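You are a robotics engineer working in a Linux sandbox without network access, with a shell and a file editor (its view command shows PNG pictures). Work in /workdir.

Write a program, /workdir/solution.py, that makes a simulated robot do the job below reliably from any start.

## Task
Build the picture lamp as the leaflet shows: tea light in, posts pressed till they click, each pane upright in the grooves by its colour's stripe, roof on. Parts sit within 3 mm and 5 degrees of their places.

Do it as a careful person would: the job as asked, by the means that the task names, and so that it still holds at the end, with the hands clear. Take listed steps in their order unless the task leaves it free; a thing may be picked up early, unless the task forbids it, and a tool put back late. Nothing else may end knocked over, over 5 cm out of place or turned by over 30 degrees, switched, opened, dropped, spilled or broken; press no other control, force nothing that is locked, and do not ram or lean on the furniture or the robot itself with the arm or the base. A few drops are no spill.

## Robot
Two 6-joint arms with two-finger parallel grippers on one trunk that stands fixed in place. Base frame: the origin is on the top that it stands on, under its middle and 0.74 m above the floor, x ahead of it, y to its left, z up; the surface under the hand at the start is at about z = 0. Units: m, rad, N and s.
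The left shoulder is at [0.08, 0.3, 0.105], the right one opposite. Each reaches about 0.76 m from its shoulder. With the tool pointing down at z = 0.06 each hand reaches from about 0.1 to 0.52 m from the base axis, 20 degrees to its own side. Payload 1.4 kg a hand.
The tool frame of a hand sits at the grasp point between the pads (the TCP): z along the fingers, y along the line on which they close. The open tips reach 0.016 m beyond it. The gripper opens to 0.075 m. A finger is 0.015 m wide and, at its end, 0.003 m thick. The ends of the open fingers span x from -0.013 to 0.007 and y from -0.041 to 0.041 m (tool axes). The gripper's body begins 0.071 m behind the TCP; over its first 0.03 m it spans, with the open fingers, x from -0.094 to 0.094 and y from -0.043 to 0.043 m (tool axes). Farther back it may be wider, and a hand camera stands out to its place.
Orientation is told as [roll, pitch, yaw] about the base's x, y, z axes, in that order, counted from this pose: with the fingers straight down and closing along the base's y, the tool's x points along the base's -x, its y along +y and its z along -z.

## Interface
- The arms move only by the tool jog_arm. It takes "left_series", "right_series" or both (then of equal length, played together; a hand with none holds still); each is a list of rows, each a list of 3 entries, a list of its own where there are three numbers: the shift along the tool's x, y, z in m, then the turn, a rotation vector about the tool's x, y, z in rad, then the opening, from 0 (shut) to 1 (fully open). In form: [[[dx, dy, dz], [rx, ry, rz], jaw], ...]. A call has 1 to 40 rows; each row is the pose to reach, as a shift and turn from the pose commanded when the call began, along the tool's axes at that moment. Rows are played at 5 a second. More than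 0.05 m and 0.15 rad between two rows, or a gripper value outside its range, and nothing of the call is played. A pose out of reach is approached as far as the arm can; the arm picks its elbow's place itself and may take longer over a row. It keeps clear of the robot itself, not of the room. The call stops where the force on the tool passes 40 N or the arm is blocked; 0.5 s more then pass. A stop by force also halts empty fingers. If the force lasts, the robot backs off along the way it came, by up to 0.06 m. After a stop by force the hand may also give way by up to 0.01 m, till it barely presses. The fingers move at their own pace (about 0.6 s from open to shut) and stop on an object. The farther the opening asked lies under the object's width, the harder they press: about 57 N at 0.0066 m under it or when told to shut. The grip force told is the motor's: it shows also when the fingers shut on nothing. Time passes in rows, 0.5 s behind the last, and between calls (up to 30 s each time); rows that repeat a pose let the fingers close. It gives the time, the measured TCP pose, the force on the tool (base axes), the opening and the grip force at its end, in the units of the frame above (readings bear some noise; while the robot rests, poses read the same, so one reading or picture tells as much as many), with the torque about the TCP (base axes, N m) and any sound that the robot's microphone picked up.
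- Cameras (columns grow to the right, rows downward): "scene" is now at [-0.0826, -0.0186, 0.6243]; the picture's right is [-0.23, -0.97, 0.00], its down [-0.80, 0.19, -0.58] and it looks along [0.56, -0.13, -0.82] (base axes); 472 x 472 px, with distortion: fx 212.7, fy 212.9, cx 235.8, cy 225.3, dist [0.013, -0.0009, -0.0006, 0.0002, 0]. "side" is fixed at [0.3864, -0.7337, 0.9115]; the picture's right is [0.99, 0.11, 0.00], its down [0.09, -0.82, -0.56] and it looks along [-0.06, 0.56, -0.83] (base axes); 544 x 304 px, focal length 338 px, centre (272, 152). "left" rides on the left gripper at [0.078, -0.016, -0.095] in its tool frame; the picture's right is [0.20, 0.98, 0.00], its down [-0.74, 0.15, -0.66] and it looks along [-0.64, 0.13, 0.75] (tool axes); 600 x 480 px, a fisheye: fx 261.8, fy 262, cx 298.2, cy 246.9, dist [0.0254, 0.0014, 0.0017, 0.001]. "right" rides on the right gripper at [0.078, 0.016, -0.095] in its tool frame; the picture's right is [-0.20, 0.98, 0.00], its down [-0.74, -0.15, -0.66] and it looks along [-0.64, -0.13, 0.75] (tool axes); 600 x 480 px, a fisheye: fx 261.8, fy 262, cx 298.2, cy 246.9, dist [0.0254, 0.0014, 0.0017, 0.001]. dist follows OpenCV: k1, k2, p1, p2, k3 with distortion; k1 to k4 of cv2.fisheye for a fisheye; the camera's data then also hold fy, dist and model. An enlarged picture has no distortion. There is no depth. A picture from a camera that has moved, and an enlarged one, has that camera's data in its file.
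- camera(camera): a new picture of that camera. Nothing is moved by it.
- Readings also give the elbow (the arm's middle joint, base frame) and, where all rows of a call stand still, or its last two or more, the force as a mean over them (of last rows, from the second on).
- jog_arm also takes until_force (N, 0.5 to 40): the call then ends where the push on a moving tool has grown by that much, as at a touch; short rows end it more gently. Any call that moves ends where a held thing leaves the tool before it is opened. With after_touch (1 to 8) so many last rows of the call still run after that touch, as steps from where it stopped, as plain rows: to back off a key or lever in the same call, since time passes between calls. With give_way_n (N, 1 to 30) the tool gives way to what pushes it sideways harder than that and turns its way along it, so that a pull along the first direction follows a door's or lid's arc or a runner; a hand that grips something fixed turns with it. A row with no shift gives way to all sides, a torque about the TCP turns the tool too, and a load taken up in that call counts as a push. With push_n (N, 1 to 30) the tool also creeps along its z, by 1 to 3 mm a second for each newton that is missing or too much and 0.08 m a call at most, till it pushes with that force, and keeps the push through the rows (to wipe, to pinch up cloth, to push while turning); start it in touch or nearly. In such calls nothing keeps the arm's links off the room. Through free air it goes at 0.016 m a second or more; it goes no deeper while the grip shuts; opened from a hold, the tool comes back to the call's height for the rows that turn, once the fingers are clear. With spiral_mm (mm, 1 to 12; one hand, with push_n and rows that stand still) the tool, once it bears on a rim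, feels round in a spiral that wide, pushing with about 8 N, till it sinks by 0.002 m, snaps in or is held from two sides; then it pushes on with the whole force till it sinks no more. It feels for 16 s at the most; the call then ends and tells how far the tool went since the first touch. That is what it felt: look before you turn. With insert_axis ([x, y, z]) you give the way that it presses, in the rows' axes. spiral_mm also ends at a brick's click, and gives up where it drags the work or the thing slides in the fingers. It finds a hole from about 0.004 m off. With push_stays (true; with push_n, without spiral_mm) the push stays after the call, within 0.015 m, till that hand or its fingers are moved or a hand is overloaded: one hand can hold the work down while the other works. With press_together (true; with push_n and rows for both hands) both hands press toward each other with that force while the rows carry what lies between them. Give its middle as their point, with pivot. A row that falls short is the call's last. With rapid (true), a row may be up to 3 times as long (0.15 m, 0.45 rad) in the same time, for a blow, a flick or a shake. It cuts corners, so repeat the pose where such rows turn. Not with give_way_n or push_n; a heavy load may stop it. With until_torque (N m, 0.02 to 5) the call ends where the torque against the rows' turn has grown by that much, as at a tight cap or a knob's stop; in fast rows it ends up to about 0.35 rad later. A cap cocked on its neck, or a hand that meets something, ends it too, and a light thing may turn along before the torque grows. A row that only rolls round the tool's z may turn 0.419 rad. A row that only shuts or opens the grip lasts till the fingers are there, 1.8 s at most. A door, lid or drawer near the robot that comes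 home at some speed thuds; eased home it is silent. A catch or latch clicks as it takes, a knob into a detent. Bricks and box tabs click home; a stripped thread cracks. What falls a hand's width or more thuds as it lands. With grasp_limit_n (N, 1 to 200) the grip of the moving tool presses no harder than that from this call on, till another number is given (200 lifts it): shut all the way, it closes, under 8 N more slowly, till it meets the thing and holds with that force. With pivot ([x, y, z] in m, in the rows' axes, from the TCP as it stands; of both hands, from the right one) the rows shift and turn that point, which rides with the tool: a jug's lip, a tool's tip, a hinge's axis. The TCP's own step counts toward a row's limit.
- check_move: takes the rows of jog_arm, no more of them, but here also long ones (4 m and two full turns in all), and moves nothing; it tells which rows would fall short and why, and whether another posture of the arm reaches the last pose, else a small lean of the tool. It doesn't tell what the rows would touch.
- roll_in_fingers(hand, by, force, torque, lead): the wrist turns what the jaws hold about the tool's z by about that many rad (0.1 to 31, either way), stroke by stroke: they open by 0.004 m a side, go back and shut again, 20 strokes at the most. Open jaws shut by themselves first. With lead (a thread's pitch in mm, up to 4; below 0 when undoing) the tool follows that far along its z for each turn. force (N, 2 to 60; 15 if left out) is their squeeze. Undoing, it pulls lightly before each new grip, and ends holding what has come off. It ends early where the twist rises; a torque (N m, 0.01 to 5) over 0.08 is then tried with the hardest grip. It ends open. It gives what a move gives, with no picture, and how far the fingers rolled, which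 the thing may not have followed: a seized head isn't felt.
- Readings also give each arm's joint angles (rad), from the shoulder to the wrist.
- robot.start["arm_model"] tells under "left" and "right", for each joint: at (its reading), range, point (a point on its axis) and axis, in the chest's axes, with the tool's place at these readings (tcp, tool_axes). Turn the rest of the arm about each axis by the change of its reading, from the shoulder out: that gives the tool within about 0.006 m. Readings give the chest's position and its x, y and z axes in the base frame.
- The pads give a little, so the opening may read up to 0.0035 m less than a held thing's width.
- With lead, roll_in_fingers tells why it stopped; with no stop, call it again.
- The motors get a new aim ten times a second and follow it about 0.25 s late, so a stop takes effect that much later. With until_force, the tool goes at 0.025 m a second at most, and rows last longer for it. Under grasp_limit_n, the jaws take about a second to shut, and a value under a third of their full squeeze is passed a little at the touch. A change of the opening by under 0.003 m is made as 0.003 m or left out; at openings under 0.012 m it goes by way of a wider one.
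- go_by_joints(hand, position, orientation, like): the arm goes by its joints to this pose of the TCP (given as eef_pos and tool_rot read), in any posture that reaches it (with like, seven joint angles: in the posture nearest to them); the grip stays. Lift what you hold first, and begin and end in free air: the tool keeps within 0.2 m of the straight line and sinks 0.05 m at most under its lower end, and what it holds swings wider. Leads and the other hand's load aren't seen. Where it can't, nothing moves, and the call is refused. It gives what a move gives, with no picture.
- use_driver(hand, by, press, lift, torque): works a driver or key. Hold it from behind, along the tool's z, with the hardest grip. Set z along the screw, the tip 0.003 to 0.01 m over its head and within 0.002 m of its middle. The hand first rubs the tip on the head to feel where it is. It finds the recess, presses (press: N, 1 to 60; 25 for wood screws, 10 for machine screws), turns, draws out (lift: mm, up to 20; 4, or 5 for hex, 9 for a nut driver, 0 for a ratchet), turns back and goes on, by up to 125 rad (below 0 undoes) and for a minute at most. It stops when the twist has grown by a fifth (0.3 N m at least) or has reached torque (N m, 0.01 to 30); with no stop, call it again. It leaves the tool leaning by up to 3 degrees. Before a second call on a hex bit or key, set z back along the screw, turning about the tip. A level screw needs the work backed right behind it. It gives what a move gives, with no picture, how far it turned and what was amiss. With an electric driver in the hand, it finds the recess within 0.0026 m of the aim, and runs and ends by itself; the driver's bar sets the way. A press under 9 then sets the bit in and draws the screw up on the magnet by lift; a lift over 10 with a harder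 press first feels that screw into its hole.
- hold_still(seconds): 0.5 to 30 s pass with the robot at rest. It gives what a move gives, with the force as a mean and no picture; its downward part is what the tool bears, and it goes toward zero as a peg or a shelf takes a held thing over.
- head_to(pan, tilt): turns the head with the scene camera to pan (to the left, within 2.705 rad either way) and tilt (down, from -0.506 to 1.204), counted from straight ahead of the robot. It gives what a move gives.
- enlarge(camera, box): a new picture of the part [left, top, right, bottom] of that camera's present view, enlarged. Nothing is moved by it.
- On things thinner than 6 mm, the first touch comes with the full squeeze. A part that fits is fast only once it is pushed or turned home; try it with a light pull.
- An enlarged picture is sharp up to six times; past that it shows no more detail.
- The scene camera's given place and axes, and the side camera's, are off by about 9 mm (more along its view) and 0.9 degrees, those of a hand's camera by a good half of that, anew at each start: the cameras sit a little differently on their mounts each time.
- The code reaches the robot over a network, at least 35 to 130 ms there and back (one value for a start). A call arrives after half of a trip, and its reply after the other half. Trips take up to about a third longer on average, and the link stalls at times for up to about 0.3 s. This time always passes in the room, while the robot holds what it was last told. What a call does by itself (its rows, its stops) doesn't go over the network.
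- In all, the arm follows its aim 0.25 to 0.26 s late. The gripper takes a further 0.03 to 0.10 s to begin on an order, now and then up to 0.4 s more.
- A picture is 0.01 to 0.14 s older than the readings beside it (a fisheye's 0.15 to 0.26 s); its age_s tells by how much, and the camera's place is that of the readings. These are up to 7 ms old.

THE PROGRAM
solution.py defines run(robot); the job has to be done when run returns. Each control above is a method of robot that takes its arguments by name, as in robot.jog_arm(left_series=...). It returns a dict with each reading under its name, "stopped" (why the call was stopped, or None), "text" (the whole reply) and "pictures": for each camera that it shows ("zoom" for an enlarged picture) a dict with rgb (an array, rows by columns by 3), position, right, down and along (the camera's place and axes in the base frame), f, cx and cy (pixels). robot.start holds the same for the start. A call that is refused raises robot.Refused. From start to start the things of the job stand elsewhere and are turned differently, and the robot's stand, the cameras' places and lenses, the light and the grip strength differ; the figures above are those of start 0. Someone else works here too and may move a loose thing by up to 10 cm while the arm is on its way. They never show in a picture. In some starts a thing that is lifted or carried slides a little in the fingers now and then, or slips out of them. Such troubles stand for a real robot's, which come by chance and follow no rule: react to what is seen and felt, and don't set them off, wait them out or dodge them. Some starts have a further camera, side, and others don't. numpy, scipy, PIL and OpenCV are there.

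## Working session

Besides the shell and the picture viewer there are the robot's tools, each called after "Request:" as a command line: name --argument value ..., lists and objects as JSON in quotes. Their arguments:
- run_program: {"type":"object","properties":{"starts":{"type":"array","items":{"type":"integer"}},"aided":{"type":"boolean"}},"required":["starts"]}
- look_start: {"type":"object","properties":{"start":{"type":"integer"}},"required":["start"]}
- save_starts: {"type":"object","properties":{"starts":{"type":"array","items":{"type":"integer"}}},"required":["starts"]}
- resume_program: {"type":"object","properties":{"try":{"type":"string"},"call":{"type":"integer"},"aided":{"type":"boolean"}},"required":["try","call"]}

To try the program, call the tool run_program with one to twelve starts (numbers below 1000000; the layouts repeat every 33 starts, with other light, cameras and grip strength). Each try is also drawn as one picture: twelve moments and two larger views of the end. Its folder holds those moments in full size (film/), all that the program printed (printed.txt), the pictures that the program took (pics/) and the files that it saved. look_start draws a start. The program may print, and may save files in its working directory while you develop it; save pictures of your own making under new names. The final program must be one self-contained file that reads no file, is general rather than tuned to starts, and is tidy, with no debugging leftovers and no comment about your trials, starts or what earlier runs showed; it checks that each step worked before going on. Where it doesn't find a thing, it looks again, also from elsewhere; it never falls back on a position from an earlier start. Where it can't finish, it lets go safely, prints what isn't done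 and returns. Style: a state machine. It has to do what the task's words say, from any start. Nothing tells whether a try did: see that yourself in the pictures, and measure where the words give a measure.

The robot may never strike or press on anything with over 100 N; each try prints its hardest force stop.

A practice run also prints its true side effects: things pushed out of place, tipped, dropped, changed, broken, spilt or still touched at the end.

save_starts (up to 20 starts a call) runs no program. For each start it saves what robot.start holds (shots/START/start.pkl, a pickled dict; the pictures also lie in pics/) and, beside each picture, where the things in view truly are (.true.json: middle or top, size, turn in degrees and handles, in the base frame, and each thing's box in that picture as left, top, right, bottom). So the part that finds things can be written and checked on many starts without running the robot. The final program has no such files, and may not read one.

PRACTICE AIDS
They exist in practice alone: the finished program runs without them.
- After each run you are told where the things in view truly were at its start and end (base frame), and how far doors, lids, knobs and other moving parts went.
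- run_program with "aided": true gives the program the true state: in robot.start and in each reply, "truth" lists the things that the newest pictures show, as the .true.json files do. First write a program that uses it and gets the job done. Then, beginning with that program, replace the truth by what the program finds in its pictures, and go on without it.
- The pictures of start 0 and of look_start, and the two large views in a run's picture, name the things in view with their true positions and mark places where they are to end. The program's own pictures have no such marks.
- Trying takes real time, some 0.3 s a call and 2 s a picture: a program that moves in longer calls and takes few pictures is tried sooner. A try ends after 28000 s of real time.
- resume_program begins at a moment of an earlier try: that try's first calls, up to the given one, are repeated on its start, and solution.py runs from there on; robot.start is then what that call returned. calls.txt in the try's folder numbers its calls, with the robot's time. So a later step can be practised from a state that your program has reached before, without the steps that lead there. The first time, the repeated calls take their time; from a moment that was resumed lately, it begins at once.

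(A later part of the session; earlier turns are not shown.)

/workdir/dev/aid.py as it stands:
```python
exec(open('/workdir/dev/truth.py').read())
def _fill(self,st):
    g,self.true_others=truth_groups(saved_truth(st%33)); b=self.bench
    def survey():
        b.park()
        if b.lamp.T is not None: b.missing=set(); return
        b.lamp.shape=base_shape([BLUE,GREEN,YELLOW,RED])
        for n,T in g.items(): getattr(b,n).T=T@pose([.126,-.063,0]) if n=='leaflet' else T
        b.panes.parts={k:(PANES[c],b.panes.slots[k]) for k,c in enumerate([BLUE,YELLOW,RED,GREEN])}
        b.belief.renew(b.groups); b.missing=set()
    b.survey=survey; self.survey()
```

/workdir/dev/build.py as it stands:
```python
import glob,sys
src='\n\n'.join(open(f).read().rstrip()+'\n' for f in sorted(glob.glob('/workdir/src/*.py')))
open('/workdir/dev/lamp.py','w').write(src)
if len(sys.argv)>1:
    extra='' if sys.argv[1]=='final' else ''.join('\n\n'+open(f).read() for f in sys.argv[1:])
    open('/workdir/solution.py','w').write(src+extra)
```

```bash
cd /workdir && cat src/j_bench.py src/g_arm.py src/h_world.py
```

```text
# ---------------------------------------------------------------- the bench

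PARK, LOOKOUT = np.array([0, -0.6, 1.6, 0.6, 0, 0]), np.array([0, -0.25, 1.75, 1.45, 0, 0])
YAW = np.eye(6)[0]


class Bench:
    """The arms and the things on the table, and the looks that keep track of them."""

    def __init__(self, robot):
        self.robot, self.arms, self.out = robot, [Arm(robot, side) for side in SIDES], None
        self.lamp, self.leaflet = Group("base", base_shape([PAINT] * 4)), Group("leaflet", LEAFLET)
        self.light, self.roof = Group("tea light", TEA_LIGHT), Group("roof", ROOF)
        self.posts = Group("post holder", POST_HOLDER, [pose([x * MM, 0, SLOT_FLOOR * MM]) for x in POST_SLOTS], [POST] * 4)
        self.panes = Group("pane holder", PANE_HOLDER, [pose([0, y * MM, SLOT_FLOOR * MM]) for y in PANE_SLOTS],
                           [PANES[PAINT]] * 4)
        self.groups = [self.lamp, self.posts, self.panes, self.roof, self.light, self.leaflet]
        self.belief, self.missing = Belief(self.arms, self.groups), set(self.groups)

    def bodies(self, without=None):
        return [body for group in self.groups if group is not without and group.T is not None
                for body in group.bodies()]

    def room(self, arm, without=None, extra=()):
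        """What an arm has to keep clear of while the other one is parked."""
        other = self.arms[1 - self.arms.index(arm)]
        return Room([*self.bodies(without), *extra],
                    arm_balls(other.side, other.chain.forward(PARK), hand_balls(other.side, 75)[-17:]))

    def bring(self, arm, T):
        """Takes an arm's tool to a pose, once the other arm is out of the way."""
        if self.out is not arm:
            self.park()
        self.out = arm
        arm.travel(arm.chain.joints(arm.chain.eased(T)), self.room(arm))

    def park(self):
        if self.out is not None:
            self.out.travel(PARK, self.room(self.out))
        self.out = None

    def views(self):
        """Pictures of the table from one place after another, each with how good a match will do by then."""
        self.park()
        for pan, enough in ((0.0, SURE), (0.5, SURE), (-0.5, 0.48)):
            self.robot.head_to(pan=pan, tilt=HEAD_TILT)
            yield overview(self.robot, "scene"), enough
        if "side" in self.robot.start["pictures"]:
            yield overview(self.robot, "side"), 0.48
        for arm, yaw in itertools.product(self.arms, (-0.6, 0.0, 0.6)):
            if arm.load is None:
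                self.bring(arm, arm.chain.forward(LOOKOUT + YAW * yaw))
                picture = arm.picture()
                picture.T = arm.camera
                yield picture, 0.48
        self.robot.head_to(pan=0.0, tilt=HEAD_TILT)
        yield overview(self.robot, "scene"), 0.38

    def survey(self):
        """Seeks the missing groups all over the table, and notes which of the others have been moved."""
        finds = {group: (0.0,) for group in self.groups if group in self.missing or group.T is not None}
        for count, (picture, enough) in enumerate(self.views()):
            for group in (group for group in finds if finds[group][0] <= SURE):
                screens = [body for other, (merit, *found) in finds.items() if merit > SURE
                           for body in moved(other.contents(), found[1])]
                merit, T = find(picture, group.contents(), screens)
                if merit > finds[group][0]:
                    finds[group] = merit, picture, T, screens
            if all(finds[group][0] > enough or (group is self.leaflet and count >= 2) for group in self.missing):
                break
        placed = [group for group, (merit, *found) in finds.items()
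                  if merit > enough and (group in self.missing or norm((found[1] - group.T)[:2, 3]) > 0.04)]
        for group in placed:
            group.take_stock(*finds[group][1:])
            group.T = levelled(finds[group][2])
        if placed:
            self.belief.renew(placed)
        self.missing -= {*placed, self.leaflet}
        if self.missing:
            raise Setback(f"the {' and the '.join(group.name for group in self.missing)} cannot be found")

    def locate(self, arm, group, picture, screens, radius):
        """The motion that takes a group to where a wide picture shows it, within a radius."""
        turns = (0,) if group is self.light else np.linspace(-3.5, 3.5, 5) * radius
        levels = (0,) if arm in self.belief.sighted else np.linspace(-0.02, 0.02, 5)
        motion, _ = sweep(picture, arm.camera, group.bodies(), group.T[:3, 3], radius, 0.002, turns, screens, levels)
        return Fit([picture], arm.camera, moved(group.bodies(), motion), [0.01] * 3 + [0.04] * 3, screens,
                   COARSE).motion @ motion

    def observe(self, arm, group, *spots, radius=0.0):
        """Measures a group with an arm's camera, and seeks it farther off where it is not as expected.

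        spots: sets of points to be looked at closely. Gives the pictures.
        """
        self.belief.age(arm)
        pictures = [arm.picture()] + [arm.picture(spot) for spot in spots]
        screens = arm.hand_bodies() + ([arm.held] if arm.load else []) + self.bodies(group)
        best = 0.0, None, None
        for reach in (reach for reach in (0.0, 0.012, 0.04) if reach >= radius and best[0] < 0.75):
            motion = self.locate(arm, group, pictures[0], screens, reach) if reach else np.eye(4)
            firm, loose = (moved(bodies, motion) for bodies in group.split())
            fit = Fit(pictures, arm.camera, firm, [0.004] * 3 + [0.025] * 3, screens + loose)
            seen = fit.motion @ motion @ group.T
            standing = abs(seen[2, 3]) < 0.012 and lean_of(seen) < 0.08 or arm not in self.belief.sighted
            if standing and fit.count > 25 and fit.support > best[0] + 0.03:
                best = fit.support, seen, fit
        support, seen, fit = best
        if support < max(0.55, group.clarity - 0.12 if radius > 0.02 else 0):
            self.missing.add(group)
            group.clarity = 0.0
            raise Setback(f"the {group.name} is not where it was")
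        if radius > 0.02 and group.slots:
            group.clarity = support
        self.belief.update(arm, group, seen, fit.centre, fit.information)
        return pictures

    def measure_part(self, arm, pictures, group, name, spread, reaches=FINE):
        """Measures one part within its group; gives its pose in the group's frame and the fit's support."""
        shape, T = group.parts[name][0], group.T @ group.parts[name][1]
        fit = Fit(pictures, arm.camera, [(shape, T)], spread,
                  arm.hand_bodies() + group.bodies(name) + self.bodies(group), reaches, T[:3, :3], T[:3, 3])
        return inv(group.T) @ fit.motion @ T, fit.support

    def measure_load(self, arm, pictures):
        """Measures how the part sits in the fingers; tells whether it is seen.

        One camera tells little of a part's distance. So the place at which it was grasped is trusted, with the
        part swinging about it, unless the pictures show that it has slid.
        """
        shape, tool, screens = arm.load[0], arm.tool, arm.hand_bodies() + self.bodies()
        T = tool @ arm.grasped
        pattern = Pattern([(shape, T)], arm.camera[:3, 3], screens, 1.2 * MM, 700)

        def ranked(slides, swings, distrust):
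            slips = np.array(list(itertools.product(slides, slides, swings)))
            motions = np.array([twist(np.append(np.zeros(3), tool[:3, 1] * swing), tool[:3, 3]) for swing in swings])
            motions = np.tile(motions, (len(slides) ** 2, 1, 1))
            motions[:, :3, 3] += slips[:, :2] @ tool[:3, ::2].T
            scores = np.mean([pattern.scores(picture, arm.camera, motions) for picture in pictures], 0)
            order = np.argsort(norm(slips * distrust) - scores)
            while len(order):
                yield motions[order[0]] @ T
                order = order[norm((slips[order] - slips[order[0]]) / [0.004, 0.004, 0.05]) > 1]

        def fitted(start, slide, swing):
            fit = Fit(pictures, arm.camera, [(shape, start)], [slide, 0.0003, slide, 0.005, swing, 0.005], screens,
                      (2.5, 1.5, 1, 0.6, 0.4), tool[:3, :3], tool[:3, 3])
            seat = inv(tool) @ fit.motion @ start
            return fit.support * (fit.count > 40) - 6 * norm((seat @ inv(arm.grasped))[:3, 3]), seat

        if not len(pattern.points):
            return False
        swings = np.linspace(-0.45, 0.45, 181)
        merit, seat = fitted(next(ranked([0.0], swings, 0.5)), 0.0001, 0.003)
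        if merit < 0.68:
            starts = [tool @ arm.load[1], *itertools.islice(ranked([0.0], swings, 0), 2),
                      *itertools.islice(ranked(np.linspace(-0.015, 0.015, 21), swings[::5], [1, 1, 0.05]), 4)]
            better, slid = max((fitted(start, 0.002, 0.03) for start in starts), key=lambda result: result[0])
            if better > max(merit + 0.08, 0.5):
                merit, seat = better, slid
                arm.grasped = slid
        if merit > 0.45:
            arm.load = shape, seat
        return merit > 0.45
# ---------------------------------------------------------------- the arms

STROKE = 0.075
STIFFNESS = np.array([200, 200, 170, 38, 25, 15])


class Setback(Exception):
    """A step did not work out."""


class Arm:
    """One arm. Poses here are true ones; errors holds how far the readings are off.

    errors: six joint offsets, then a shift and a turn of the tool that hold only near its present posture.
    """

    def __init__(self, robot, side):
        self.robot, self.side, self.nominal = robot, side, NOMINAL[side]
        self.note(robot.start)
        self.home = self.posture
        wide = robot.start["pictures"].get(side) or robot.camera(camera=side)["pictures"][side]
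        self.lens, self.white = Lens(wide), table_colour(wide["rgb"])
        self.mount = self.given_mount = inv(self.reading) @ self.lens.T
        self.errors, self.jaw, self.command = np.zeros(12), STROKE, self.reading
        self.load, self.grasped, self.finger_fit = None, None, 0.0

    def note(self, reply):
        turn = Rotation.from_euler("xyz", reply[f"{self.side}_tool_rot"]).as_matrix()
        self.reading = pose(reply[f"{self.side}_eef_pos"], turn @ DOWN)
        self.opening, self.force = reply[f"{self.side}_opening"], np.array(reply[f"{self.side}_force"])
        self.torque = np.array(reply[f"{self.side}_wrist_torque"])
        return reply

    def true_pose(self, reading, errors):
        T = Chain(self.side, errors[:6], self.home).forward(self.nominal.joints(reading))
        return twist(errors[6:], T[:3, 3]) @ T

    @property
    def chain(self):
        return Chain(self.side, self.errors[:6], self.home)

    @property
    def tool(self):
        return self.true_pose(self.reading, self.errors)

    @property
    def aim(self):
        return self.true_pose(self.command, self.errors)

    @property
    def held(self):
        """The load as a body."""
        return self.load[0], self.tool @ self.load[1]

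    @property
    def camera(self):
        return self.tool @ self.mount

    @property
    def posture(self):
        return self.nominal.joints(self.reading)

    def shift_load(self, shift):
        """Notes that the load is truly so far from where it was thought to be."""
        shift = shift @ self.tool[:3, :3]
        self.load, self.grasped = (self.load[0], shifted(self.load[1], shift)), shifted(self.grasped, shift)

    def reading_at(self, T):
        chain = self.chain
        q = chain.joints(chain.eased(pose(T[:3, 3] - self.errors[6:9], rot(-self.errors[9:]) @ T[:3, :3]), 0.005))
        return self.nominal.forward(np.clip(q, JOINT_LOW + 0.005, JOINT_HIGH - 0.005))

    def hand_bodies(self):
        fingers = [(shape, pose([0, sign * self.opening / 2, 0])) for sign, shape in FINGERS.items()]
        return [(shape, self.tool @ T) for shape, T in fingers + [(PALM, np.eye(4))]]

    def balls(self):
        hand = hand_balls(self.side, round(max(self.jaw, self.opening) / MM))
        return hand if self.load is None else np.vstack([hand, load_balls(*self.load)])

    def play(self, poses, touching=False, **options):
        """Moves through the poses, one to a row, and gives the last reply.

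        In free air, part of the distance by which the hand trails its last command is made up for.
        """
        if not touching:
            self.command = twist(0.6 * gap(self.command, self.reading), self.command[:3, 3]) @ self.command
        for first in range(0, len(poses), 40):
            aims = [self.reading_at(T) for T in poses[first:first + 40]]
            rows = [[D[:3, 3].tolist(), rotvec(D[:3, :3]).tolist(), float(self.jaw / STROKE)]
                    for D in (inv(self.command) @ aim for aim in aims)]
            reply = self.note(self.robot.jog_arm(**{f"{self.side}_series": rows}, **options))
            if reply["stopped"] or any("out of reach" in key for key in reply):
                self.command = self.reading
                break
            self.command = aims[-1]
        return reply

    def follow(self, poses, speed=0.04, rest=2, **options):
        """Moves along closely spaced poses, by so many metres a row at most, starting and ending gently."""
        steps = [gap(A, B) for A, B in itertools.pairwise(poses)]
        way = np.cumsum([0] + [max(norm(step[:3]), norm(step[3:]) * 0.3, 1e-9) for step in steps])
        marks, stride = [0.0], 0.0
        while marks[-1] < way[-1]:
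            stride = min(speed, stride + 0.012, max(0.55 * (way[-1] - marks[-1]), 0.004))
            marks.append(min(marks[-1] + stride, way[-1]))
        rows = []
        for at in np.interp(marks[1:], way, np.arange(len(way))):
            k = min(int(at), len(steps) - 1)
            rows.append(twist(steps[k] * (at - k), poses[k][:3, 3]) @ poses[k])
        return self.play(rows + rows[-1:] * rest, **options)

    def go(self, *poses, **options):
        """Moves in straight lines through free air."""
        self.check(self.follow([self.tool, *poses], **options), poses[-1])

    def travel(self, goal, room):
        """Moves to some joint angles by a way that keeps clear of the room."""
        way = find_way(self.chain, self.posture, goal, room, self.balls())
        if way is None:
            raise Setback(f"there is no free way for the {self.side} arm")
        self.sweep(way)

    def sweep(self, way):
        """Moves through some joint angles."""
        angles = [a + (b - a) * t for a, b in itertools.pairwise(way)
                  for t in np.linspace(0, 1, int(norm(b - a) / 0.05) + 2)[1:]]
        self.go(*map(self.chain.forward, angles))

    def check(self, reply, goal):
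        if reply["stopped"] or norm(self.tool[:3, 3] - goal[:3, 3]) > 0.015:
            raise Setback(f"the {self.side} arm fell short: {reply['stopped'] or 'out of reach'}")

    def press(self, poses):
        """Moves through the poses while touching something."""
        if self.play(poses, touching=True)["stopped"]:
            raise Setback(f"the {self.side} hand has met too much resistance")

    def push(self, point, force, more):
        """Bends the soft joints so that the hand presses straight down at a point, by more than the present force."""
        down = np.append(-UP, np.cross(point - self.tool[:3, 3], -UP))
        wrench = down * more + 0.5 * (down * force + np.append(self.force, self.torque))
        forward, q = self.chain.forward, self.chain.joints(self.aim)
        J = np.stack([gap(forward(q), forward(q + step)) for step in np.eye(6) * 1e-6], 1) / 1e-6
        bend = J.T @ wrench / STIFFNESS
        return self.play([forward(q + bend * share) for share in (0.5, 1, 1)], touching=True)

    def set_jaw(self, opening, **options):
        self.jaw = opening
        return self.play([self.aim], touching=True, **options)

    def picture(self, points=None):
        """A wide picture, or one enlarged round some points."""
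        if points is None:
            data = self.robot.camera(camera=self.side)["pictures"][self.side]
        else:
            data = enlarged(self.robot, self.side, self.lens, apply(inv(self.camera), points))
        picture = Picture(data, self.white)
        self.reading = picture.T @ inv(self.given_mount)
        return picture

    def calibrate(self):
        """Finds the camera's true place on the hand from the sight of the open fingers."""
        spot = corners([-0.025, -0.052, -0.03], [0.015, 0.052, 0.024])
        picture = self.picture(apply(self.tool, spot))
        fingers = [(shape, pose([0, sign * self.opening / 2, 0])) for sign, shape in FINGERS.items()]
        camera = self.given_mount
        slides = grid(0.012, 0.001, camera[:3, :3], np.arange(-12, 13, 3) * MM)
        guess = slides[Pattern(fingers, camera[:3, 3], margin=1.2 * MM).scores(picture, camera, slides).argmax()]
        fit = Fit([picture], camera, [(shape, guess @ T) for shape, T in fingers], [0.005] * 3 + [0.002] * 3,
                  centre=camera[:3, 3])
        if fit.support > max(self.finger_fit, 0.5):
            self.mount, self.finger_fit = inv(fit.motion @ guess) @ camera, fit.support
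# ---------------------------------------------------------------- what is known

class Group:
    """A thing that stands on the table, with the parts that it holds, each as shape and pose in its frame.

    slots: the poses that its parts may have. clarity: how well a hand's camera is expected to make it out.
    """

    def __init__(self, name, shape, slots=(), shapes=()):
        self.name, self.shape, self.slots, self.T, self.clarity = name, shape, slots, None, 0.0
        self.parts = dict(enumerate(zip(shapes, slots)))

    def contents(self, without=None):
        """Its bodies in its own frame."""
        return [(self.shape, np.eye(4))] + [part for name, part in self.parts.items() if name != without]

    def bodies(self, without=None):
        return moved(self.contents(without), self.T)

    def part(self, name):
        """The pose of one of its parts, or of itself."""
        return np.eye(4) if name is None else self.parts[name][1]

    def take_stock(self, picture, T, screens):
        """Reads from a picture that shows the group at a pose which part is in which slot, and the stripes' colours."""
        shapes = [shape for shape, _ in self.parts.values()]
        if PANES[PAINT] in shapes:
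            shapes = [PANES[colour] for colour in PANE_COLOURS]
        if self.slots:
            self.parts = max(({slot: (shape, self.slots[slot]) for slot, shape in zip(order, shapes)}
                              for order in itertools.permutations(range(len(self.slots)), len(shapes))),
                             key=lambda parts: resemblance(picture, [(self.shape, T), *moved(parts.values(), T)], screens))
        if PAINT in self.shape.materials:
            self.shape = max(map(base_shape, itertools.permutations(PANE_COLOURS)),
                             key=lambda shape: resemblance(picture, [(shape, T)], screens))

    def split(self):
        """The bodies that are rigid with the group, and those that have play in it."""
        firm = [shape is self.shape or (shape is POST and self.shape is not POST_HOLDER) for shape, _ in self.bodies()]
        return tuple([body for body, flag in zip(self.bodies(), firm) if flag == wanted] for wanted in (True, False))


class Belief:
    """A Kalman filter over the errors of both arms and the places of the groups."""

    OFFSETS = np.array([0.013, 0.012, 0.016, 0.055, 0.04, 0.05])
    SLOP = np.array([0.002] * 3 + [0.008] * 3)

    def __init__(self, arms, groups):
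        self.index = {arm: slice(12 * k, 12 * k + 12) for k, arm in enumerate(arms)}
        self.index.update({group: slice(24 + 3 * k, 27 + 3 * k) for k, group in enumerate(groups)})
        self.P = np.diag(np.concatenate([self.OFFSETS, self.SLOP] * 2 + [[0, 0, 0]] * len(groups)) ** 2)
        self.last, self.sighted = {arm: arm.posture for arm in arms}, set()

    def doubt(self, group, shift, turn):
        """Notes that a group may have moved."""
        part = self.index[group]
        self.P[part, part] += np.diag([shift, shift, turn]) ** 2

    def renew(self, groups):
        """Notes that some groups have been placed by one camera from afar, with an error that they share."""
        used = np.r_[tuple(self.index[group] for group in groups)]
        self.P[used], self.P[:, used] = 0, 0
        self.P[np.ix_(used, used)] = np.tile(np.diag([0.011, 0.011, 0.015]) ** 2, (len(groups),) * 2)
        for group in groups:
            self.doubt(group, 0.005, 0.025)

    def unsettle(self, arm):
        """Notes that a load may have bent an arm."""
        part = slice(self.index[arm].start + 6, self.index[arm].stop)
        self.P[part, part] += np.diag(self.SLOP ** 2)

    def age(self, arm):
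        """The farther an arm has moved since its last look, the less its local error still holds."""
        keep = np.exp(-norm(arm.posture - self.last[arm]) / 1.5 - 0.01)
        part = slice(self.index[arm].start + 6, self.index[arm].stop)
        self.P[part] *= keep
        self.P[:, part] *= keep
        self.P[part, part] += np.diag(self.SLOP ** 2) * (1 - keep ** 2)
        arm.errors[6:] *= keep
        self.last[arm] = arm.posture

    def update(self, arm, group, seen, centre, information):
        """Takes in that the arm's camera has seen the group at a pose, with that information about the centre."""
        relative, anchor = inv(arm.tool) @ seen, apply(inv(seen), centre)

        def miss(x):
            placed = twist(np.array([*x[12:14], 0, 0, 0, x[14]]), group.T[:3, 3]) @ group.T
            return gap(placed @ pose(anchor),
                       arm.true_pose(arm.reading, arm.errors + x[:12]) @ relative @ pose(anchor))

        noise = np.linalg.inv(information + np.eye(6)) + np.diag([1e-4] * 3 + [1e-3] * 3) ** 2
        used = np.r_[self.index[arm], self.index[group]]
        x, H = np.zeros(len(self.P)), np.zeros((6, len(self.P)))
        for attempt in range(4):
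            now = miss(x[used])
            H[:, used] = np.stack([miss(x[used] + step) - now for step in np.eye(15) * 1e-6], 1) / 1e-6
            if attempt == 0 and now @ np.linalg.solve(H @ self.P @ H.T + noise, now) > 30:
                self.doubt(group, norm(now[:2]), abs(now[5]))
                self.unsettle(arm)
            S, surprise = H @ self.P @ H.T + noise, H @ x - now
            gain = self.P @ H.T @ np.linalg.inv(S)
            x = gain @ surprise
        self.P = self.P - gain @ S @ gain.T
        self.sighted.add(arm)
        for thing, part in self.index.items():
            if isinstance(thing, Arm):
                thing.errors = thing.errors + x[part]
            elif thing.T is not None:
                thing.T = twist(np.array([*x[part][:2], 0, 0, 0, x[part][2]]), thing.T[:3, 3]) @ thing.T
        return surprise @ np.linalg.solve(S, surprise)
```

```bash
cd /workdir && cat dev/fake.py dev/hook.py && (time timeout 500 python3 dev/fake.py 5 16 2>&1 | tail -20)
```

```text
# kinematic dry run: clearance of the arms from things that the planner may not know
exec(open('/workdir/dev/cp.py').read()); exec(open('/workdir/dev/aid.py').read()); import time
trace=lambda *a: None; _six=six
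class Fake:
    Refused=KeyError
    def __init__(s,st):
        s.start=pickle.load(open(f'/workdir/shots/{st}/start.pkl','rb')); s.log=[]; s.open={a:.075 for a in SIDES}
        s.T={a:pose(s.start[a+'_eef_pos'],Rotation.from_euler('xyz',s.start[a+'_tool_rot']).as_matrix()@DOWN) for a in SIDES}
    def jog_arm(s,**k):
        a=[a for a in SIDES if a+'_series' in k][0]; T0=s.T[a]; arm=s.job.bench.arms[SIDES.index(a)]
        for d,r,j in k[a+'_series']:
            s.T[a]=T0@pose(d,rot(r)); s.log.append((a,s.T[a],arm.balls(),s.state))
        s.open[a]=j*.075 if j else s.job.plan.step.kind.width*MM
        return {a+'_eef_pos':s.T[a][:3,3],a+'_tool_rot':Rotation.from_matrix(s.T[a][:3,:3]@DOWN).as_euler('xyz'),a+'_opening':s.open[a],a+'_force':[0,0,0],a+'_wrist_torque':[0,0,0],'stopped':None,'heard':'snap' if s.state=='press_home' else None}
Arm.calibrate=lambda s: True
Job.report=lambda s: None
Bench.observe=lambda s,arm,*a,**k: s.belief.sighted.add(arm)
Bench.measure_part=lambda s,arm,p,g,n,*a: (g.parts[n][1],1.0)
Bench.measure_load=lambda *a: True
if __name__=='__main__':
  for st in map(int,sys.argv[1:]) if sys.argv[1:] else range(33):
    r=Fake(st); job=r.job=Job(r); r.state='prepare'; job.prepare(); _fill(job,st); b=job.bench; true=job.true_others+b.leaflet.bodies() if b.leaflet.T is not None else job.true_others
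    state=job.choose; t=time.time(); msg=''
    try:
        while state: r.state=state.__name__; state=state()
    except Setback as e: msg='FAIL '+r.state+' '+str(e)
    out=[]
    for shape,T in true:
        room=Room([(shape,T)]); n=len(shape.blocks)
        for f in ('middle','axes','half','radius'): setattr(room,f,getattr(room,f)[:n])
        room.middle=room.middle+UP
        c=min((room.clearance(arm_balls(a,X,h)+[0,0,1,0]),s) for a,X,h,s in r.log)
        if c[0]<.09: out.append('%s %.0f %s'%('leaflet' if shape is LEAFLET else 'plant' if shape.high[2]>.2 else 'mug',c[0]*1000,c[1]))
    print(st,*out,msg,'%.0fs'%(time.time()-t),flush=True)
# ---- development only: traces
import os as _os, pickle as _pickle, time as _time
np.set_printoptions(precision=1,suppress=True,linewidth=200)
_os.makedirs('fits',exist_ok=True)
_log=open('trace.txt','w',buffering=1); _S=dict(n=0,pic=0,time=0,call=0,truth=None,tag='')
def trace(*a): print('%5.0f c%03d'%(_S['time'],_S['call']),*a,file=_log)
def _six(g): return '[%5.1f %5.1f %5.1f | %4.1f %4.1f %4.1f]'%(*(g[:3]*1000),*np.degrees(g[3:]))
class _Robot:
    def __init__(s,r): s._r=r; s.start=r.start; s.Refused=r.Refused; _S['truth']=r.start.get('truth')
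    def __getattr__(s,name):
        f=getattr(s._r,name)
        def g(**k):
            r=f(**k); _S['call']+=1; _S['time']=r.get('time_s',_S['time'])
            if r.get('truth'): _S['truth']=r['truth']
            if name=='jog_arm':
                side=[a for a in SIDES if a+'_series' in k][0]
                o={a:b for a,b in k.items() if 'series' not in a}
                ex={a:b for a,b in r.items() if not a.startswith(('left_','right_','chest','head','time_s','pictures','text','truth')) and b is not None}
                ex={a:str(b)[:60] for a,b in ex.items() if not a.startswith('stopped in') and 'joints allow' not in a}
                if o or ex: trace('   jog',side,len(k[side+'_series']),o,'F',r[side+'_force'],'open',r[side+'_opening'],ex)
            return r
        return g
_Picture=Picture; _os.makedirs('raw',exist_ok=True)
class Picture(_Picture):
    def __init__(s,data,white):
        super().__init__(data,white); _S['pic']+=1; s.number=_S['pic']
        _pickle.dump(({**data,'rgb':cv2.imencode('.jpg',data['rgb'][:,:,::-1],[cv2.IMWRITE_JPEG_QUALITY,97,cv2.IMWRITE_JPEG_SAMPLING_FACTOR,cv2.IMWRITE_JPEG_SAMPLING_FACTOR_444])[1]},white),open('raw/%03d.pkl'%s.number,'wb'))
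_Fit=Fit
class Fit(_Fit):
    def __init__(s,pictures,camera,bodies,spread,screens=(),*a,**k):
        super().__init__(pictures,camera,bodies,spread,screens,*a,**k)
        if _S.get('quiet'): return
        _S['n']+=1; p=pictures[0]
        trace('   fit',_S['n'],'sup %.2f/%d'%(s.support,s.count),_six(gap(pose(apply(inv(s.motion),s.centre)),s.motion@pose(apply(inv(s.motion),s.centre)))),'sd',np.sqrt(np.diag(np.linalg.inv(s.information+np.eye(6))))[:3]*1000,np.round(s.shares,2).tolist() if len(bodies)>1 else '')
        ims=[]
        for p in pictures:
            im=(np.clip(p.rgb/1.3,0,1)**0.6*255).astype('u1')[:,:,::-1].copy()
            e=Edges([(sh,s.motion@T) for sh,T in bodies],camera[:3,3],screens)
            for q,o in zip(np.clip(p.pixels(apply(inv(camera),e.points)),-1e4,1e4),e.outline): cv2.circle(im,(int(q[0]*16),int(q[1]*16)),9 if p.model is None else 3,(255,0,255) if o else (255,255,0),-1,cv2.LINE_AA,4)
            cv2.putText(im,'%d c%d %.2f'%(_S['n'],_S['call'],s.support),(4,14),0,0.5,(0,0,255),1)
            ims.append(np.pad(im,((0,600-len(im)),(0,0),(0,0))))
        cv2.imwrite('fits/%03d.jpg'%_S['n'],np.hstack(ims),[cv2.IMWRITE_JPEG_QUALITY,85])
        names={id(v):n for n,v in globals().items() if isinstance(v,Shape)}
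        names.update({id(v):f'PANES[{c}]' for c,v in PANES.items()}); names.update({id(v):f'FINGERS[{c}]' for c,v in FINGERS.items()})
        nm=lambda bs:[(names.get(id(sh),'BASE'),T) for sh,T in bs]
        _pickle.dump(dict(call=_S['call'],camera=camera,bodies=nm(bodies),screens=nm(screens),spread=spread,a=a,k=k,motion=s.motion,pics=[p.number for p in pictures],truth=_S['truth']),open('fits/%03d.pkl'%_S['n'],'wb'))
_upd=Belief.update
def _update(s,arm,group,*a):
    seen=inv(arm.tool)@a[0]; q=arm.posture
    m=_upd(s,arm,group,*a); trace('   kf',arm.side,group.name,'chi %.1f'%m,'off',np.degrees(arm.errors[:6]),'slop',_six(arm.errors[6:]),'at',group.T[:2,3]*1000,'%.1f'%np.degrees(heading(group.T)))
    _pickle.dump((arm.side,group.name,q,seen,a[1:],arm.load is not None),_looks); _looks.flush()
    return m
_looks=open('looks.pkl','wb')
Belief.update=_update

class _Pk(_pickle.Pickler):
    def persistent_id(s,o):
        if isinstance(o,_Robot): return 'robot'
        if isinstance(o,(Shape,Kind)):
            for n,v in globals().items():
                if v is o: return n
            for c,v in PANES.items():
                if v is o: return 'PANES[%d]'%c
class _Un(_pickle.Unpickler):
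    def persistent_load(s,n): return _S['robot'] if n=='robot' else eval(n)
    def find_class(s,m,n): return globals()[n] if n in ('Job','Bench','Arm','Group','Belief','Step','Plan','Shape','Lens','Picture','Setback','Chain') else super().find_class(m,n)
import sys as _sys, types as _types
def _wrap(name):
    f=getattr(Job,name)
    def g(s,*a,**k):
        try:
            _sys.modules.setdefault(Job.__module__,_types.ModuleType('m')).__dict__.update({n:v for n,v in globals().items() if isinstance(v,type)})
            os_=_os.makedirs('cp',exist_ok=True); f_=open('cp/%04d_%s.pkl'%(_S['call'],name),'wb'); _Pk(f_).dump((s,name,_S['call'])); f_.close()
        except Exception as e: trace('no checkpoint',repr(e))
        p=s.plan
        trace('==',name,*([p.step.name,p.arm.side,'tilt %.0f'%np.degrees(lean_of(p.grip@pose(R=DOWN))),'z %.0f'%(p.grip[2,3]*1000),'cost %.2f'%p.cost] if name=='reach' else []))
        return f(s,*a,**k)
    setattr(Job,name,g)
for _n in 'prepare survey choose take_bearings reach grasp carry line_up enter withdraw lower press_home set_down release inspect turn_lamp finish recover give_up rethink put_back lay_down'.split():
    if hasattr(Job,_n): _wrap(_n)
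_watch=Job.watch
def _w(s,*a,**k):
    r=_watch(s,*a,**k); arm=s.plan.arm; g=gap(np.eye(4),inv(s.bench.lamp.T@s.plan.seat)@arm.held[1]); R=(s.bench.lamp.T@s.plan.seat)[:3,:3].T
    trace('watch',r,'rot',np.degrees(g[3:]),'F',R@arm.force,'lag',R@gap(arm.reading,arm.command)[:3]*1000,'inhand',_six(gap(inv(s.plan.grip),arm.load[1])),'open %.1f'%(arm.opening*1000))
    return r
Job.watch=_w
_note=Job.note
def _n(s,e): trace('!! SETBACK',repr(e)); print('DEV c%d'%_S['call'],str(e)[:150]); _note(s,e if isinstance(e,Setback) else Setback(str(e)))
Job.note=_n
_find=find
def find(p,b,sc):
    _S['quiet']=1; m,T=_find(p,b,sc); _S['quiet']=0; trace('find pic',p.number,(b[0][0].high-b[0][0].low)*1000,'%.2f'%m,*(() if T is None else (T[:3,3]*1000,'%.0f'%np.degrees(heading(T))))); return m,T
_mp=Bench.measure_part
def _m(s,arm,pics,g,name,*a):
    T,sup=_mp(s,arm,pics,g,name,*a); trace('part',g.name,name,'%.2f'%sup,_six(gap(g.parts[name][1],T))); return T,sup
Bench.measure_part=_m
_run=run
def run(robot):
    t=_time.process_time(); _S['robot']=_Robot(robot)
    try:
        if robot.start.get('time_s',0)>0.5:
            job,name,_S['call']=_Un(open(open('/workdir/dev/resume.txt').read().strip(),'rb')).load()
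            Job.__new__=lambda c,r: job; Job.__init__=lambda s,r: None; Job.prepare=lambda s: getattr(job,name)
        _run(_S['robot'])
    except Exception as e:
        import traceback; trace(traceback.format_exc()); print('DEV',repr(e))
    finally: trace('cpu',_time.process_time()-t)
5 leaflet -7 prepare  5s
16 leaflet 34 lift  17s
real	0m22.573s
user	0m22.412s
sys	0m0.096s
```

```bash
cd /workdir && python3 dev/build.py dev/hook.py && df -h /workdir | tail -1 && du -sh runs
```

```text
/dev/vda        252G  4.2G   77G   6% /
2.7G	runs
```

Request:
run_program --starts '[99,101,107,113]'

```text
start 99: the program ran to its end; ended at 314 s after 308 calls; force stops 0; side effects: gr post1 is still touched; picture: runs/029_start99/film.png
truly, at the start (base frame, m): picture lamp base middle [0.309, -0.168, 0.013], turned -65.0 degrees; electric tea light middle [0.244, -0.367, 0.018], turned 19.0 degrees; red picture pane middle [0.505, -0.401, 0.054], turned -81.0 degrees; blue picture pane middle [0.425, -0.414, 0.054], turned -81.0 degrees; green picture pane middle [0.549, -0.394, 0.054], turned -81.0 degrees; yellow picture pane middle [0.466, -0.407, 0.054], turned -81.0 degrees; picture lamp roof middle [0.277, 0.114, 0.028], turned -81.0 degrees; corner post middle [0.115, 0.044, 0.06], turned -52.0 degrees; corner post middle [0.142, 0.008, 0.06], turned -52.0 degrees; corner post middle [0.17, -0.027, 0.06], turned -52.0 degrees; corner post middle [0.197, -0.063, 0.06], turned -52.0 degrees; mug middle [0.22, 0.548, 0.048], turned 93.0 degrees; pane holder middle [0.486, -0.404, 0.012], turned -81.0 degrees; post holder middle [0.156, -0.01, 0.015], turned -52.0 degrees; picture lamp leaflet middle [0.64, -0.06, 0.133], turned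 -44.0 degrees
truly, at the end (base frame, m): picture lamp base middle [0.335, -0.269, 0.32], turned -85.0 degrees; electric tea light middle [0.34, -0.265, 0.344], turned 65.0 degrees; red picture pane middle [0.505, -0.401, 0.054], turned -81.0 degrees; blue picture pane middle [0.425, -0.414, 0.054], turned -81.0 degrees; green picture pane middle [0.549, -0.394, 0.054], turned -81.0 degrees; yellow picture pane middle [0.466, -0.407, 0.054], turned -81.0 degrees; picture lamp roof middle [0.277, 0.114, 0.028], turned -81.0 degrees; corner post middle [0.304, -0.31, 0.388], turned -177.0 degrees; corner post middle [0.296, -0.216, 0.373], turned -85.0 degrees; corner post middle [0.398, -0.305, 0.366], turned -85.0 degrees; corner post middle [0.389, -0.21, 0.351], turned -85.0 degrees
DEV c249 the post 3 does not sit right
DEV c294 row 1 steps farther than a row can; nothing moved
DEV c296 the right arm fell short: out of reach
DEV c296 row 1 steps farther than a row can; nothing moved
DEV c296 row 1 steps farther than a row can; nothing moved
DEV c296 row 1 steps farther than a row can; nothing moved
DEV c296 row 1 steps farther than a row can; nothing moved
DEV c296 row 1 steps farther than a row can; nothing moved
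DEV c296 row 1 steps farther than a row can; nothing moved
DEV c296 row 1 steps farther than a row can; nothing moved
DEV c296 row 1 steps farther than a row can; nothing moved
DEV c296 row 1 steps farther than a row can; nothing moved
DEV c296 row 1 steps farther than a row can; nothing moved
DEV c296 row 1 steps farther than a row can; nothing moved
Not done: post 3, green pane, yellow pane, red pane, blue pane, roof; the post 3 does not sit right.

start 101: the program ran to its end; ended at 541 s after 517 calls; force stops 0; side effects: none; picture: runs/029_start101/film.png
truly, at the start (base frame, m): picture lamp base middle [0.394, 0.323, 0.013], turned 164.0 degrees; electric tea light middle [0.142, 0.273, 0.018], turned 175.0 degrees; red picture pane middle [0.326, 0.082, 0.054], turned -96.0 degrees; blue picture pane middle [0.245, 0.091, 0.054], turned -96.0 degrees; green picture pane middle [0.371, 0.077, 0.054], turned -96.0 degrees; yellow picture pane middle [0.287, 0.086, 0.054], turned -96.0 degrees; picture lamp roof middle [0.461, 0.645, 0.028], turned -67.0 degrees; corner post middle [0.319, 0.682, 0.06], turned -131.0 degrees; corner post middle [0.289, 0.648, 0.06], turned -131.0 degrees; corner post middle [0.26, 0.614, 0.06], turned -131.0 degrees; corner post middle [0.23, 0.58, 0.06], turned -131.0 degrees; snake plant middle [0.598, -0.282, 0.25], turned -74.0 degrees; picture lamp leaflet middle [0.645, 0.313, 0.133], turned -94.0 degrees; pane holder middle [0.307, 0.084, 0.012], turned -96.0 degrees; post holder middle [0.275, 0.631, 0.015], turned -131.0 degrees
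truly, at the end (base frame, m): picture lamp base middle [0.39, 0.323, 0.013], turned 144.0 degrees; electric tea light middle [0.391, 0.323, 0.037], turned -127.0 degrees; red picture pane middle [0.418, 0.362, 0.068], turned -36.0 degrees; blue picture pane middle [0.351, 0.351, 0.068], turned 54.0 degrees; green picture pane middle [0.362, 0.284, 0.068], turned -36.0 degrees; yellow picture pane middle [0.429, 0.295, 0.068], turned 54.0 degrees; picture lamp roof middle [0.39, 0.323, 0.138], turned -126.0 degrees; corner post middle [0.323, 0.313, 0.064], turned 144.0 degrees; corner post middle [0.457, 0.333, 0.064], turned 144.0 degrees; corner post middle [0.4, 0.256, 0.064], turned 143.0 degrees; corner post middle [0.38, 0.39, 0.064], turned 144.0 degrees
The lamp is built.

start 107: the program ran to its end; ended at 255 s after 253 calls; force stops 0; side effects: gr post1 is still touched; picture: runs/029_start107/film.png
truly, at the start (base frame, m): picture lamp base middle [0.462, -0.121, 0.013], turned 166.0 degrees; electric tea light middle [0.208, -0.071, 0.018], turned 149.0 degrees; red picture pane middle [0.232, -0.323, 0.054], turned -84.0 degrees; blue picture pane middle [0.151, -0.331, 0.054], turned -84.0 degrees; green picture pane middle [0.276, -0.319, 0.054], turned -84.0 degrees; yellow picture pane middle [0.193, -0.327, 0.054], turned -84.0 degrees; picture lamp roof middle [0.499, 0.156, 0.028], turned 6.0 degrees; corner post middle [0.219, 0.225, 0.06], turned -92.0 degrees; corner post middle [0.217, 0.18, 0.06], turned -92.0 degrees; corner post middle [0.215, 0.135, 0.06], turned -92.0 degrees; corner post middle [0.214, 0.09, 0.06], turned -92.0 degrees; pane holder middle [0.212, -0.325, 0.012], turned -84.0 degrees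; post holder middle [0.216, 0.157, 0.015], turned -92.0 degrees; picture lamp leaflet middle [0.688, -0.107, 0.133], turned -95.0 degrees; snake plant middle [0.629, -0.655, 0.25], turned -75.0 degrees; mug middle [0.76, 0.558, 0.048], turned 45.0 degrees
truly, at the end (base frame, m): picture lamp base middle [0.35, -0.268, 0.263], turned 179.0 degrees; electric tea light middle [0.356, -0.264, 0.287], turned 127.0 degrees; red picture pane middle [0.232, -0.323, 0.054], turned -84.0 degrees; blue picture pane middle [0.151, -0.331, 0.054], turned -84.0 degrees; green picture pane middle [0.276, -0.319, 0.054], turned -84.0 degrees; yellow picture pane middle [0.193, -0.327, 0.054], turned -84.0 degrees; picture lamp roof middle [0.499, 0.156, 0.028], turned 6.0 degrees; corner post middle [0.314, -0.308, 0.329], turned 180.0 degrees; corner post middle [0.408, -0.214, 0.296], turned -179.0 degrees; corner post middle [0.409, -0.309, 0.309], turned 179.0 degrees; corner post middle [0.314, -0.212, 0.316], turned -89.0 degrees; pane holder middle [0.212, -0.325, 0.012], turned -84.0 degrees
DEV c238 row 1 steps farther than a row can; nothing moved
DEV c240 the right arm fell short: out of reach
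DEV c240 row 1 steps farther than a row can; nothing moved
DEV c240 row 1 steps farther than a row can; nothing moved
DEV c240 row 1 steps farther than a row can; nothing moved
DEV c240 row 1 steps farther than a row can; nothing moved
DEV c240 row 1 steps farther than a row can; nothing moved
DEV c240 row 1 steps farther than a row can; nothing moved
DEV c240 row 1 steps farther than a row can; nothing moved
DEV c240 row 1 steps farther than a row can; nothing moved
DEV c240 row 1 steps farther than a row can; nothing moved
DEV c240 row 1 steps farther than a row can; nothing moved
DEV c240 row 1 steps farther than a row can; nothing moved
DEV c240 row 1 steps farther than a row can; nothing moved
Not done: post 3, yellow pane, red pane, blue pane, green pane, roof; row 1 steps farther than a row can; nothing moved.

start 113: the program ran to its end; ended at 329 s after 311 calls; force stops 0; side effects: gr post4 is still touched; picture: runs/029_start113/film.png
truly, at the start (base frame, m): picture lamp base middle [0.383, -0.001, 0.013], turned 126.0 degrees; electric tea light middle [0.257, 0.15, 0.018], turned -98.0 degrees; red picture pane middle [0.204, -0.14, 0.054], turned -157.0 degrees; blue picture pane middle [0.172, -0.065, 0.054], turned -157.0 degrees; green picture pane middle [0.221, -0.181, 0.054], turned -157.0 degrees; yellow picture pane middle [0.188, -0.103, 0.054], turned -157.0 degrees; picture lamp roof middle [0.556, 0.185, 0.028], turned -69.0 degrees; corner post middle [0.496, 0.319, 0.06], turned -167.0 degrees; corner post middle [0.453, 0.309, 0.06], turned -167.0 degrees; corner post middle [0.409, 0.298, 0.06], turned -167.0 degrees; corner post middle [0.365, 0.288, 0.06], turned -167.0 degrees; post holder middle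 [0.431, 0.303, 0.015], turned -167.0 degrees; snake plant middle [0.102, -0.557, 0.25], turned -119.0 degrees; pane holder middle [0.196, -0.122, 0.012], turned -157.0 degrees; picture lamp leaflet middle [0.506, -0.179, 0.133], turned -139.0 degrees
truly, at the end (base frame, m): picture lamp base middle [0.341, 0.336, 0.315], turned 179.0 degrees; electric tea light middle [0.349, 0.338, 0.338], turned -53.0 degrees; red picture pane middle [0.204, -0.14, 0.054], turned -157.0 degrees; blue picture pane middle [0.172, -0.065, 0.054], turned -157.0 degrees; green picture pane middle [0.221, -0.181, 0.054], turned -157.0 degrees; yellow picture pane middle [0.188, -0.103, 0.054], turned -157.0 degrees; picture lamp roof middle [0.556, 0.185, 0.028], turned -69.0 degrees; corner post middle [0.402, 0.385, 0.348], turned 178.0 degrees; corner post middle [0.402, 0.289, 0.352], turned 178.0 degrees; corner post middle [0.311, 0.387, 0.376], turned 179.0 degrees; corner post middle [0.309, 0.291, 0.38], turned 179.0 degrees; picture lamp leaflet middle [0.506, -0.179, 0.133], turned -139.0 degrees; post holder middle [0.431, 0.304, 0.015], turned -167.0 degrees
DEV c245 the post 2 does not sit right
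DEV c298 the base is not where it was
DEV c300 the left arm fell short: out of reach
DEV c300 row 1 steps farther than a row can; nothing moved
DEV c300 row 1 steps farther than a row can; nothing moved
DEV c300 row 1 steps farther than a row can; nothing moved
DEV c300 row 1 steps farther than a row can; nothing moved
DEV c300 row 1 steps farther than a row can; nothing moved
DEV c300 row 1 steps farther than a row can; nothing moved
DEV c300 row 1 steps farther than a row can; nothing moved
DEV c300 row 1 steps farther than a row can; nothing moved
DEV c300 row 1 steps farther than a row can; nothing moved
DEV c300 row 1 steps farther than a row can; nothing moved
DEV c300 row 1 steps farther than a row can; nothing moved
Not done: post 2, red pane, blue pane, green pane, yellow pane, roof; the post 2 does not sit right.
```

```bash
cd /workdir; grep -v "  fit\|  kf" runs/029_start107/trace.txt | cut -c1-220 | awk '{ if ($2>="c205") print }' | head -80
```

```text
  216 c206 == carry
  221 c209 watch [-5.9  0.2 55.3] rot [0.5 0.2 0.2] F [-0.1  0.1  1.8] lag [ 2.7  0.7 -0.1] inhand [  0.3   0.5   0.3 | -0.3  0.1  0.2] open 15.2
  221 c209 == line_up
  224 c212 watch [-1.7 -0.5 18. ] rot [ 0.1  0.3 -0.3] F [1.5 2.1 1.6] lag [1.5 0.2 0.9] inhand [  0.3   0.4   0.3 | -0.2  0.1  0.2] open 15.2
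  226 c215 watch [ 0.7 -0.7 12.9] rot [-0.  -0.2 -0.4] F [-0.3  0.   1.4] lag [-0.5 -0.1 -0.2] inhand [  0.2   0.3   0.4 | -0.2  0.0  0.2] open 15.2
  228 c218 watch [ 0.1 -0.5 12.3] rot [-0.1  0.   0. ] F [-0.3  0.5  2.2] lag [-1.1  1.4 -0.3] inhand [  0.2   0.3   0.3 | -0.2  0.1  0.1] open 15.2
  228 c218 == enter
  229 c221 watch [-0.6 -0.4  5.8] rot [-0.   0.   0.1] F [2.5 2.8 1.2] lag [-0.3  0.   1.5] inhand [  0.4   0.2   0.2 | -0.1  0.2  0.1] open 15.2
  233 c225 watch [-0.5 -0.3  4.6] rot [-0.1  0.2  0.2] F [-0.3 -0.3 -0.7] lag [0.5 0.1 1.2] inhand [  0.4   0.1   0.2 | -0.1  0.2  0.0] open 15.2
  236 c229 watch [-0.6 -0.4  2.7] rot [-0.2  0.2  0.2] F [2.  3.6 2.1] lag [0.4 0.2 0.7] inhand [  0.3   0.1   0.3 | -0.1  0.2  0.0] open 15.2
  236 c229 == lower
  239 c232 watch [-0.5 -0.3  1.6] rot [-0.2  0.2  0.2] F [0.5 1.1 5. ] lag [ 0.5  0.  -0.8] inhand [  0.4   0.0   0.2 | -0.1  0.2  0.0] open 15.2
  239 c232 == press_home
  246 c238    jog right 3 {} F [-3.2, -3.2, 22.4] open 0.0152 {'heard': 'snap'}
  246 c238 !! SETBACK Refused('row 1 steps farther than a row can; nothing moved')
  246 c238 == recover
  250 c239 == survey
  254 c240 !! SETBACK Setback('the right arm fell short: out of reach')
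  254 c240 == recover
  254 c240 !! SETBACK Refused('row 1 steps farther than a row can; nothing moved')
  254 c240 == recover
  254 c240 !! SETBACK Refused('row 1 steps farther than a row can; nothing moved')
  254 c240 == recover
  254 c240 !! SETBACK Refused('row 1 steps farther than a row can; nothing moved')
  254 c240 == recover
  254 c240 !! SETBACK Refused('row 1 steps farther than a row can; nothing moved')
  254 c240 == recover
  254 c240 !! SETBACK Refused('row 1 steps farther than a row can; nothing moved')
  254 c240 == recover
  254 c240 !! SETBACK Refused('row 1 steps farther than a row can; nothing moved')
  254 c240 == recover
  254 c240 !! SETBACK Refused('row 1 steps farther than a row can; nothing moved')
  254 c240 == recover
  254 c240 !! SETBACK Refused('row 1 steps farther than a row can; nothing moved')
  254 c240 == recover
  254 c240 !! SETBACK Refused('row 1 steps farther than a row can; nothing moved')
  254 c240 == recover
  254 c240 !! SETBACK Refused('row 1 steps farther than a row can; nothing moved')
  254 c240 == recover
  254 c240 !! SETBACK Refused('row 1 steps farther than a row can; nothing moved')
  254 c240 == recover
  254 c240 !! SETBACK Refused('row 1 steps farther than a row can; nothing moved')
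  254 c240 cpu 32.08116967
```

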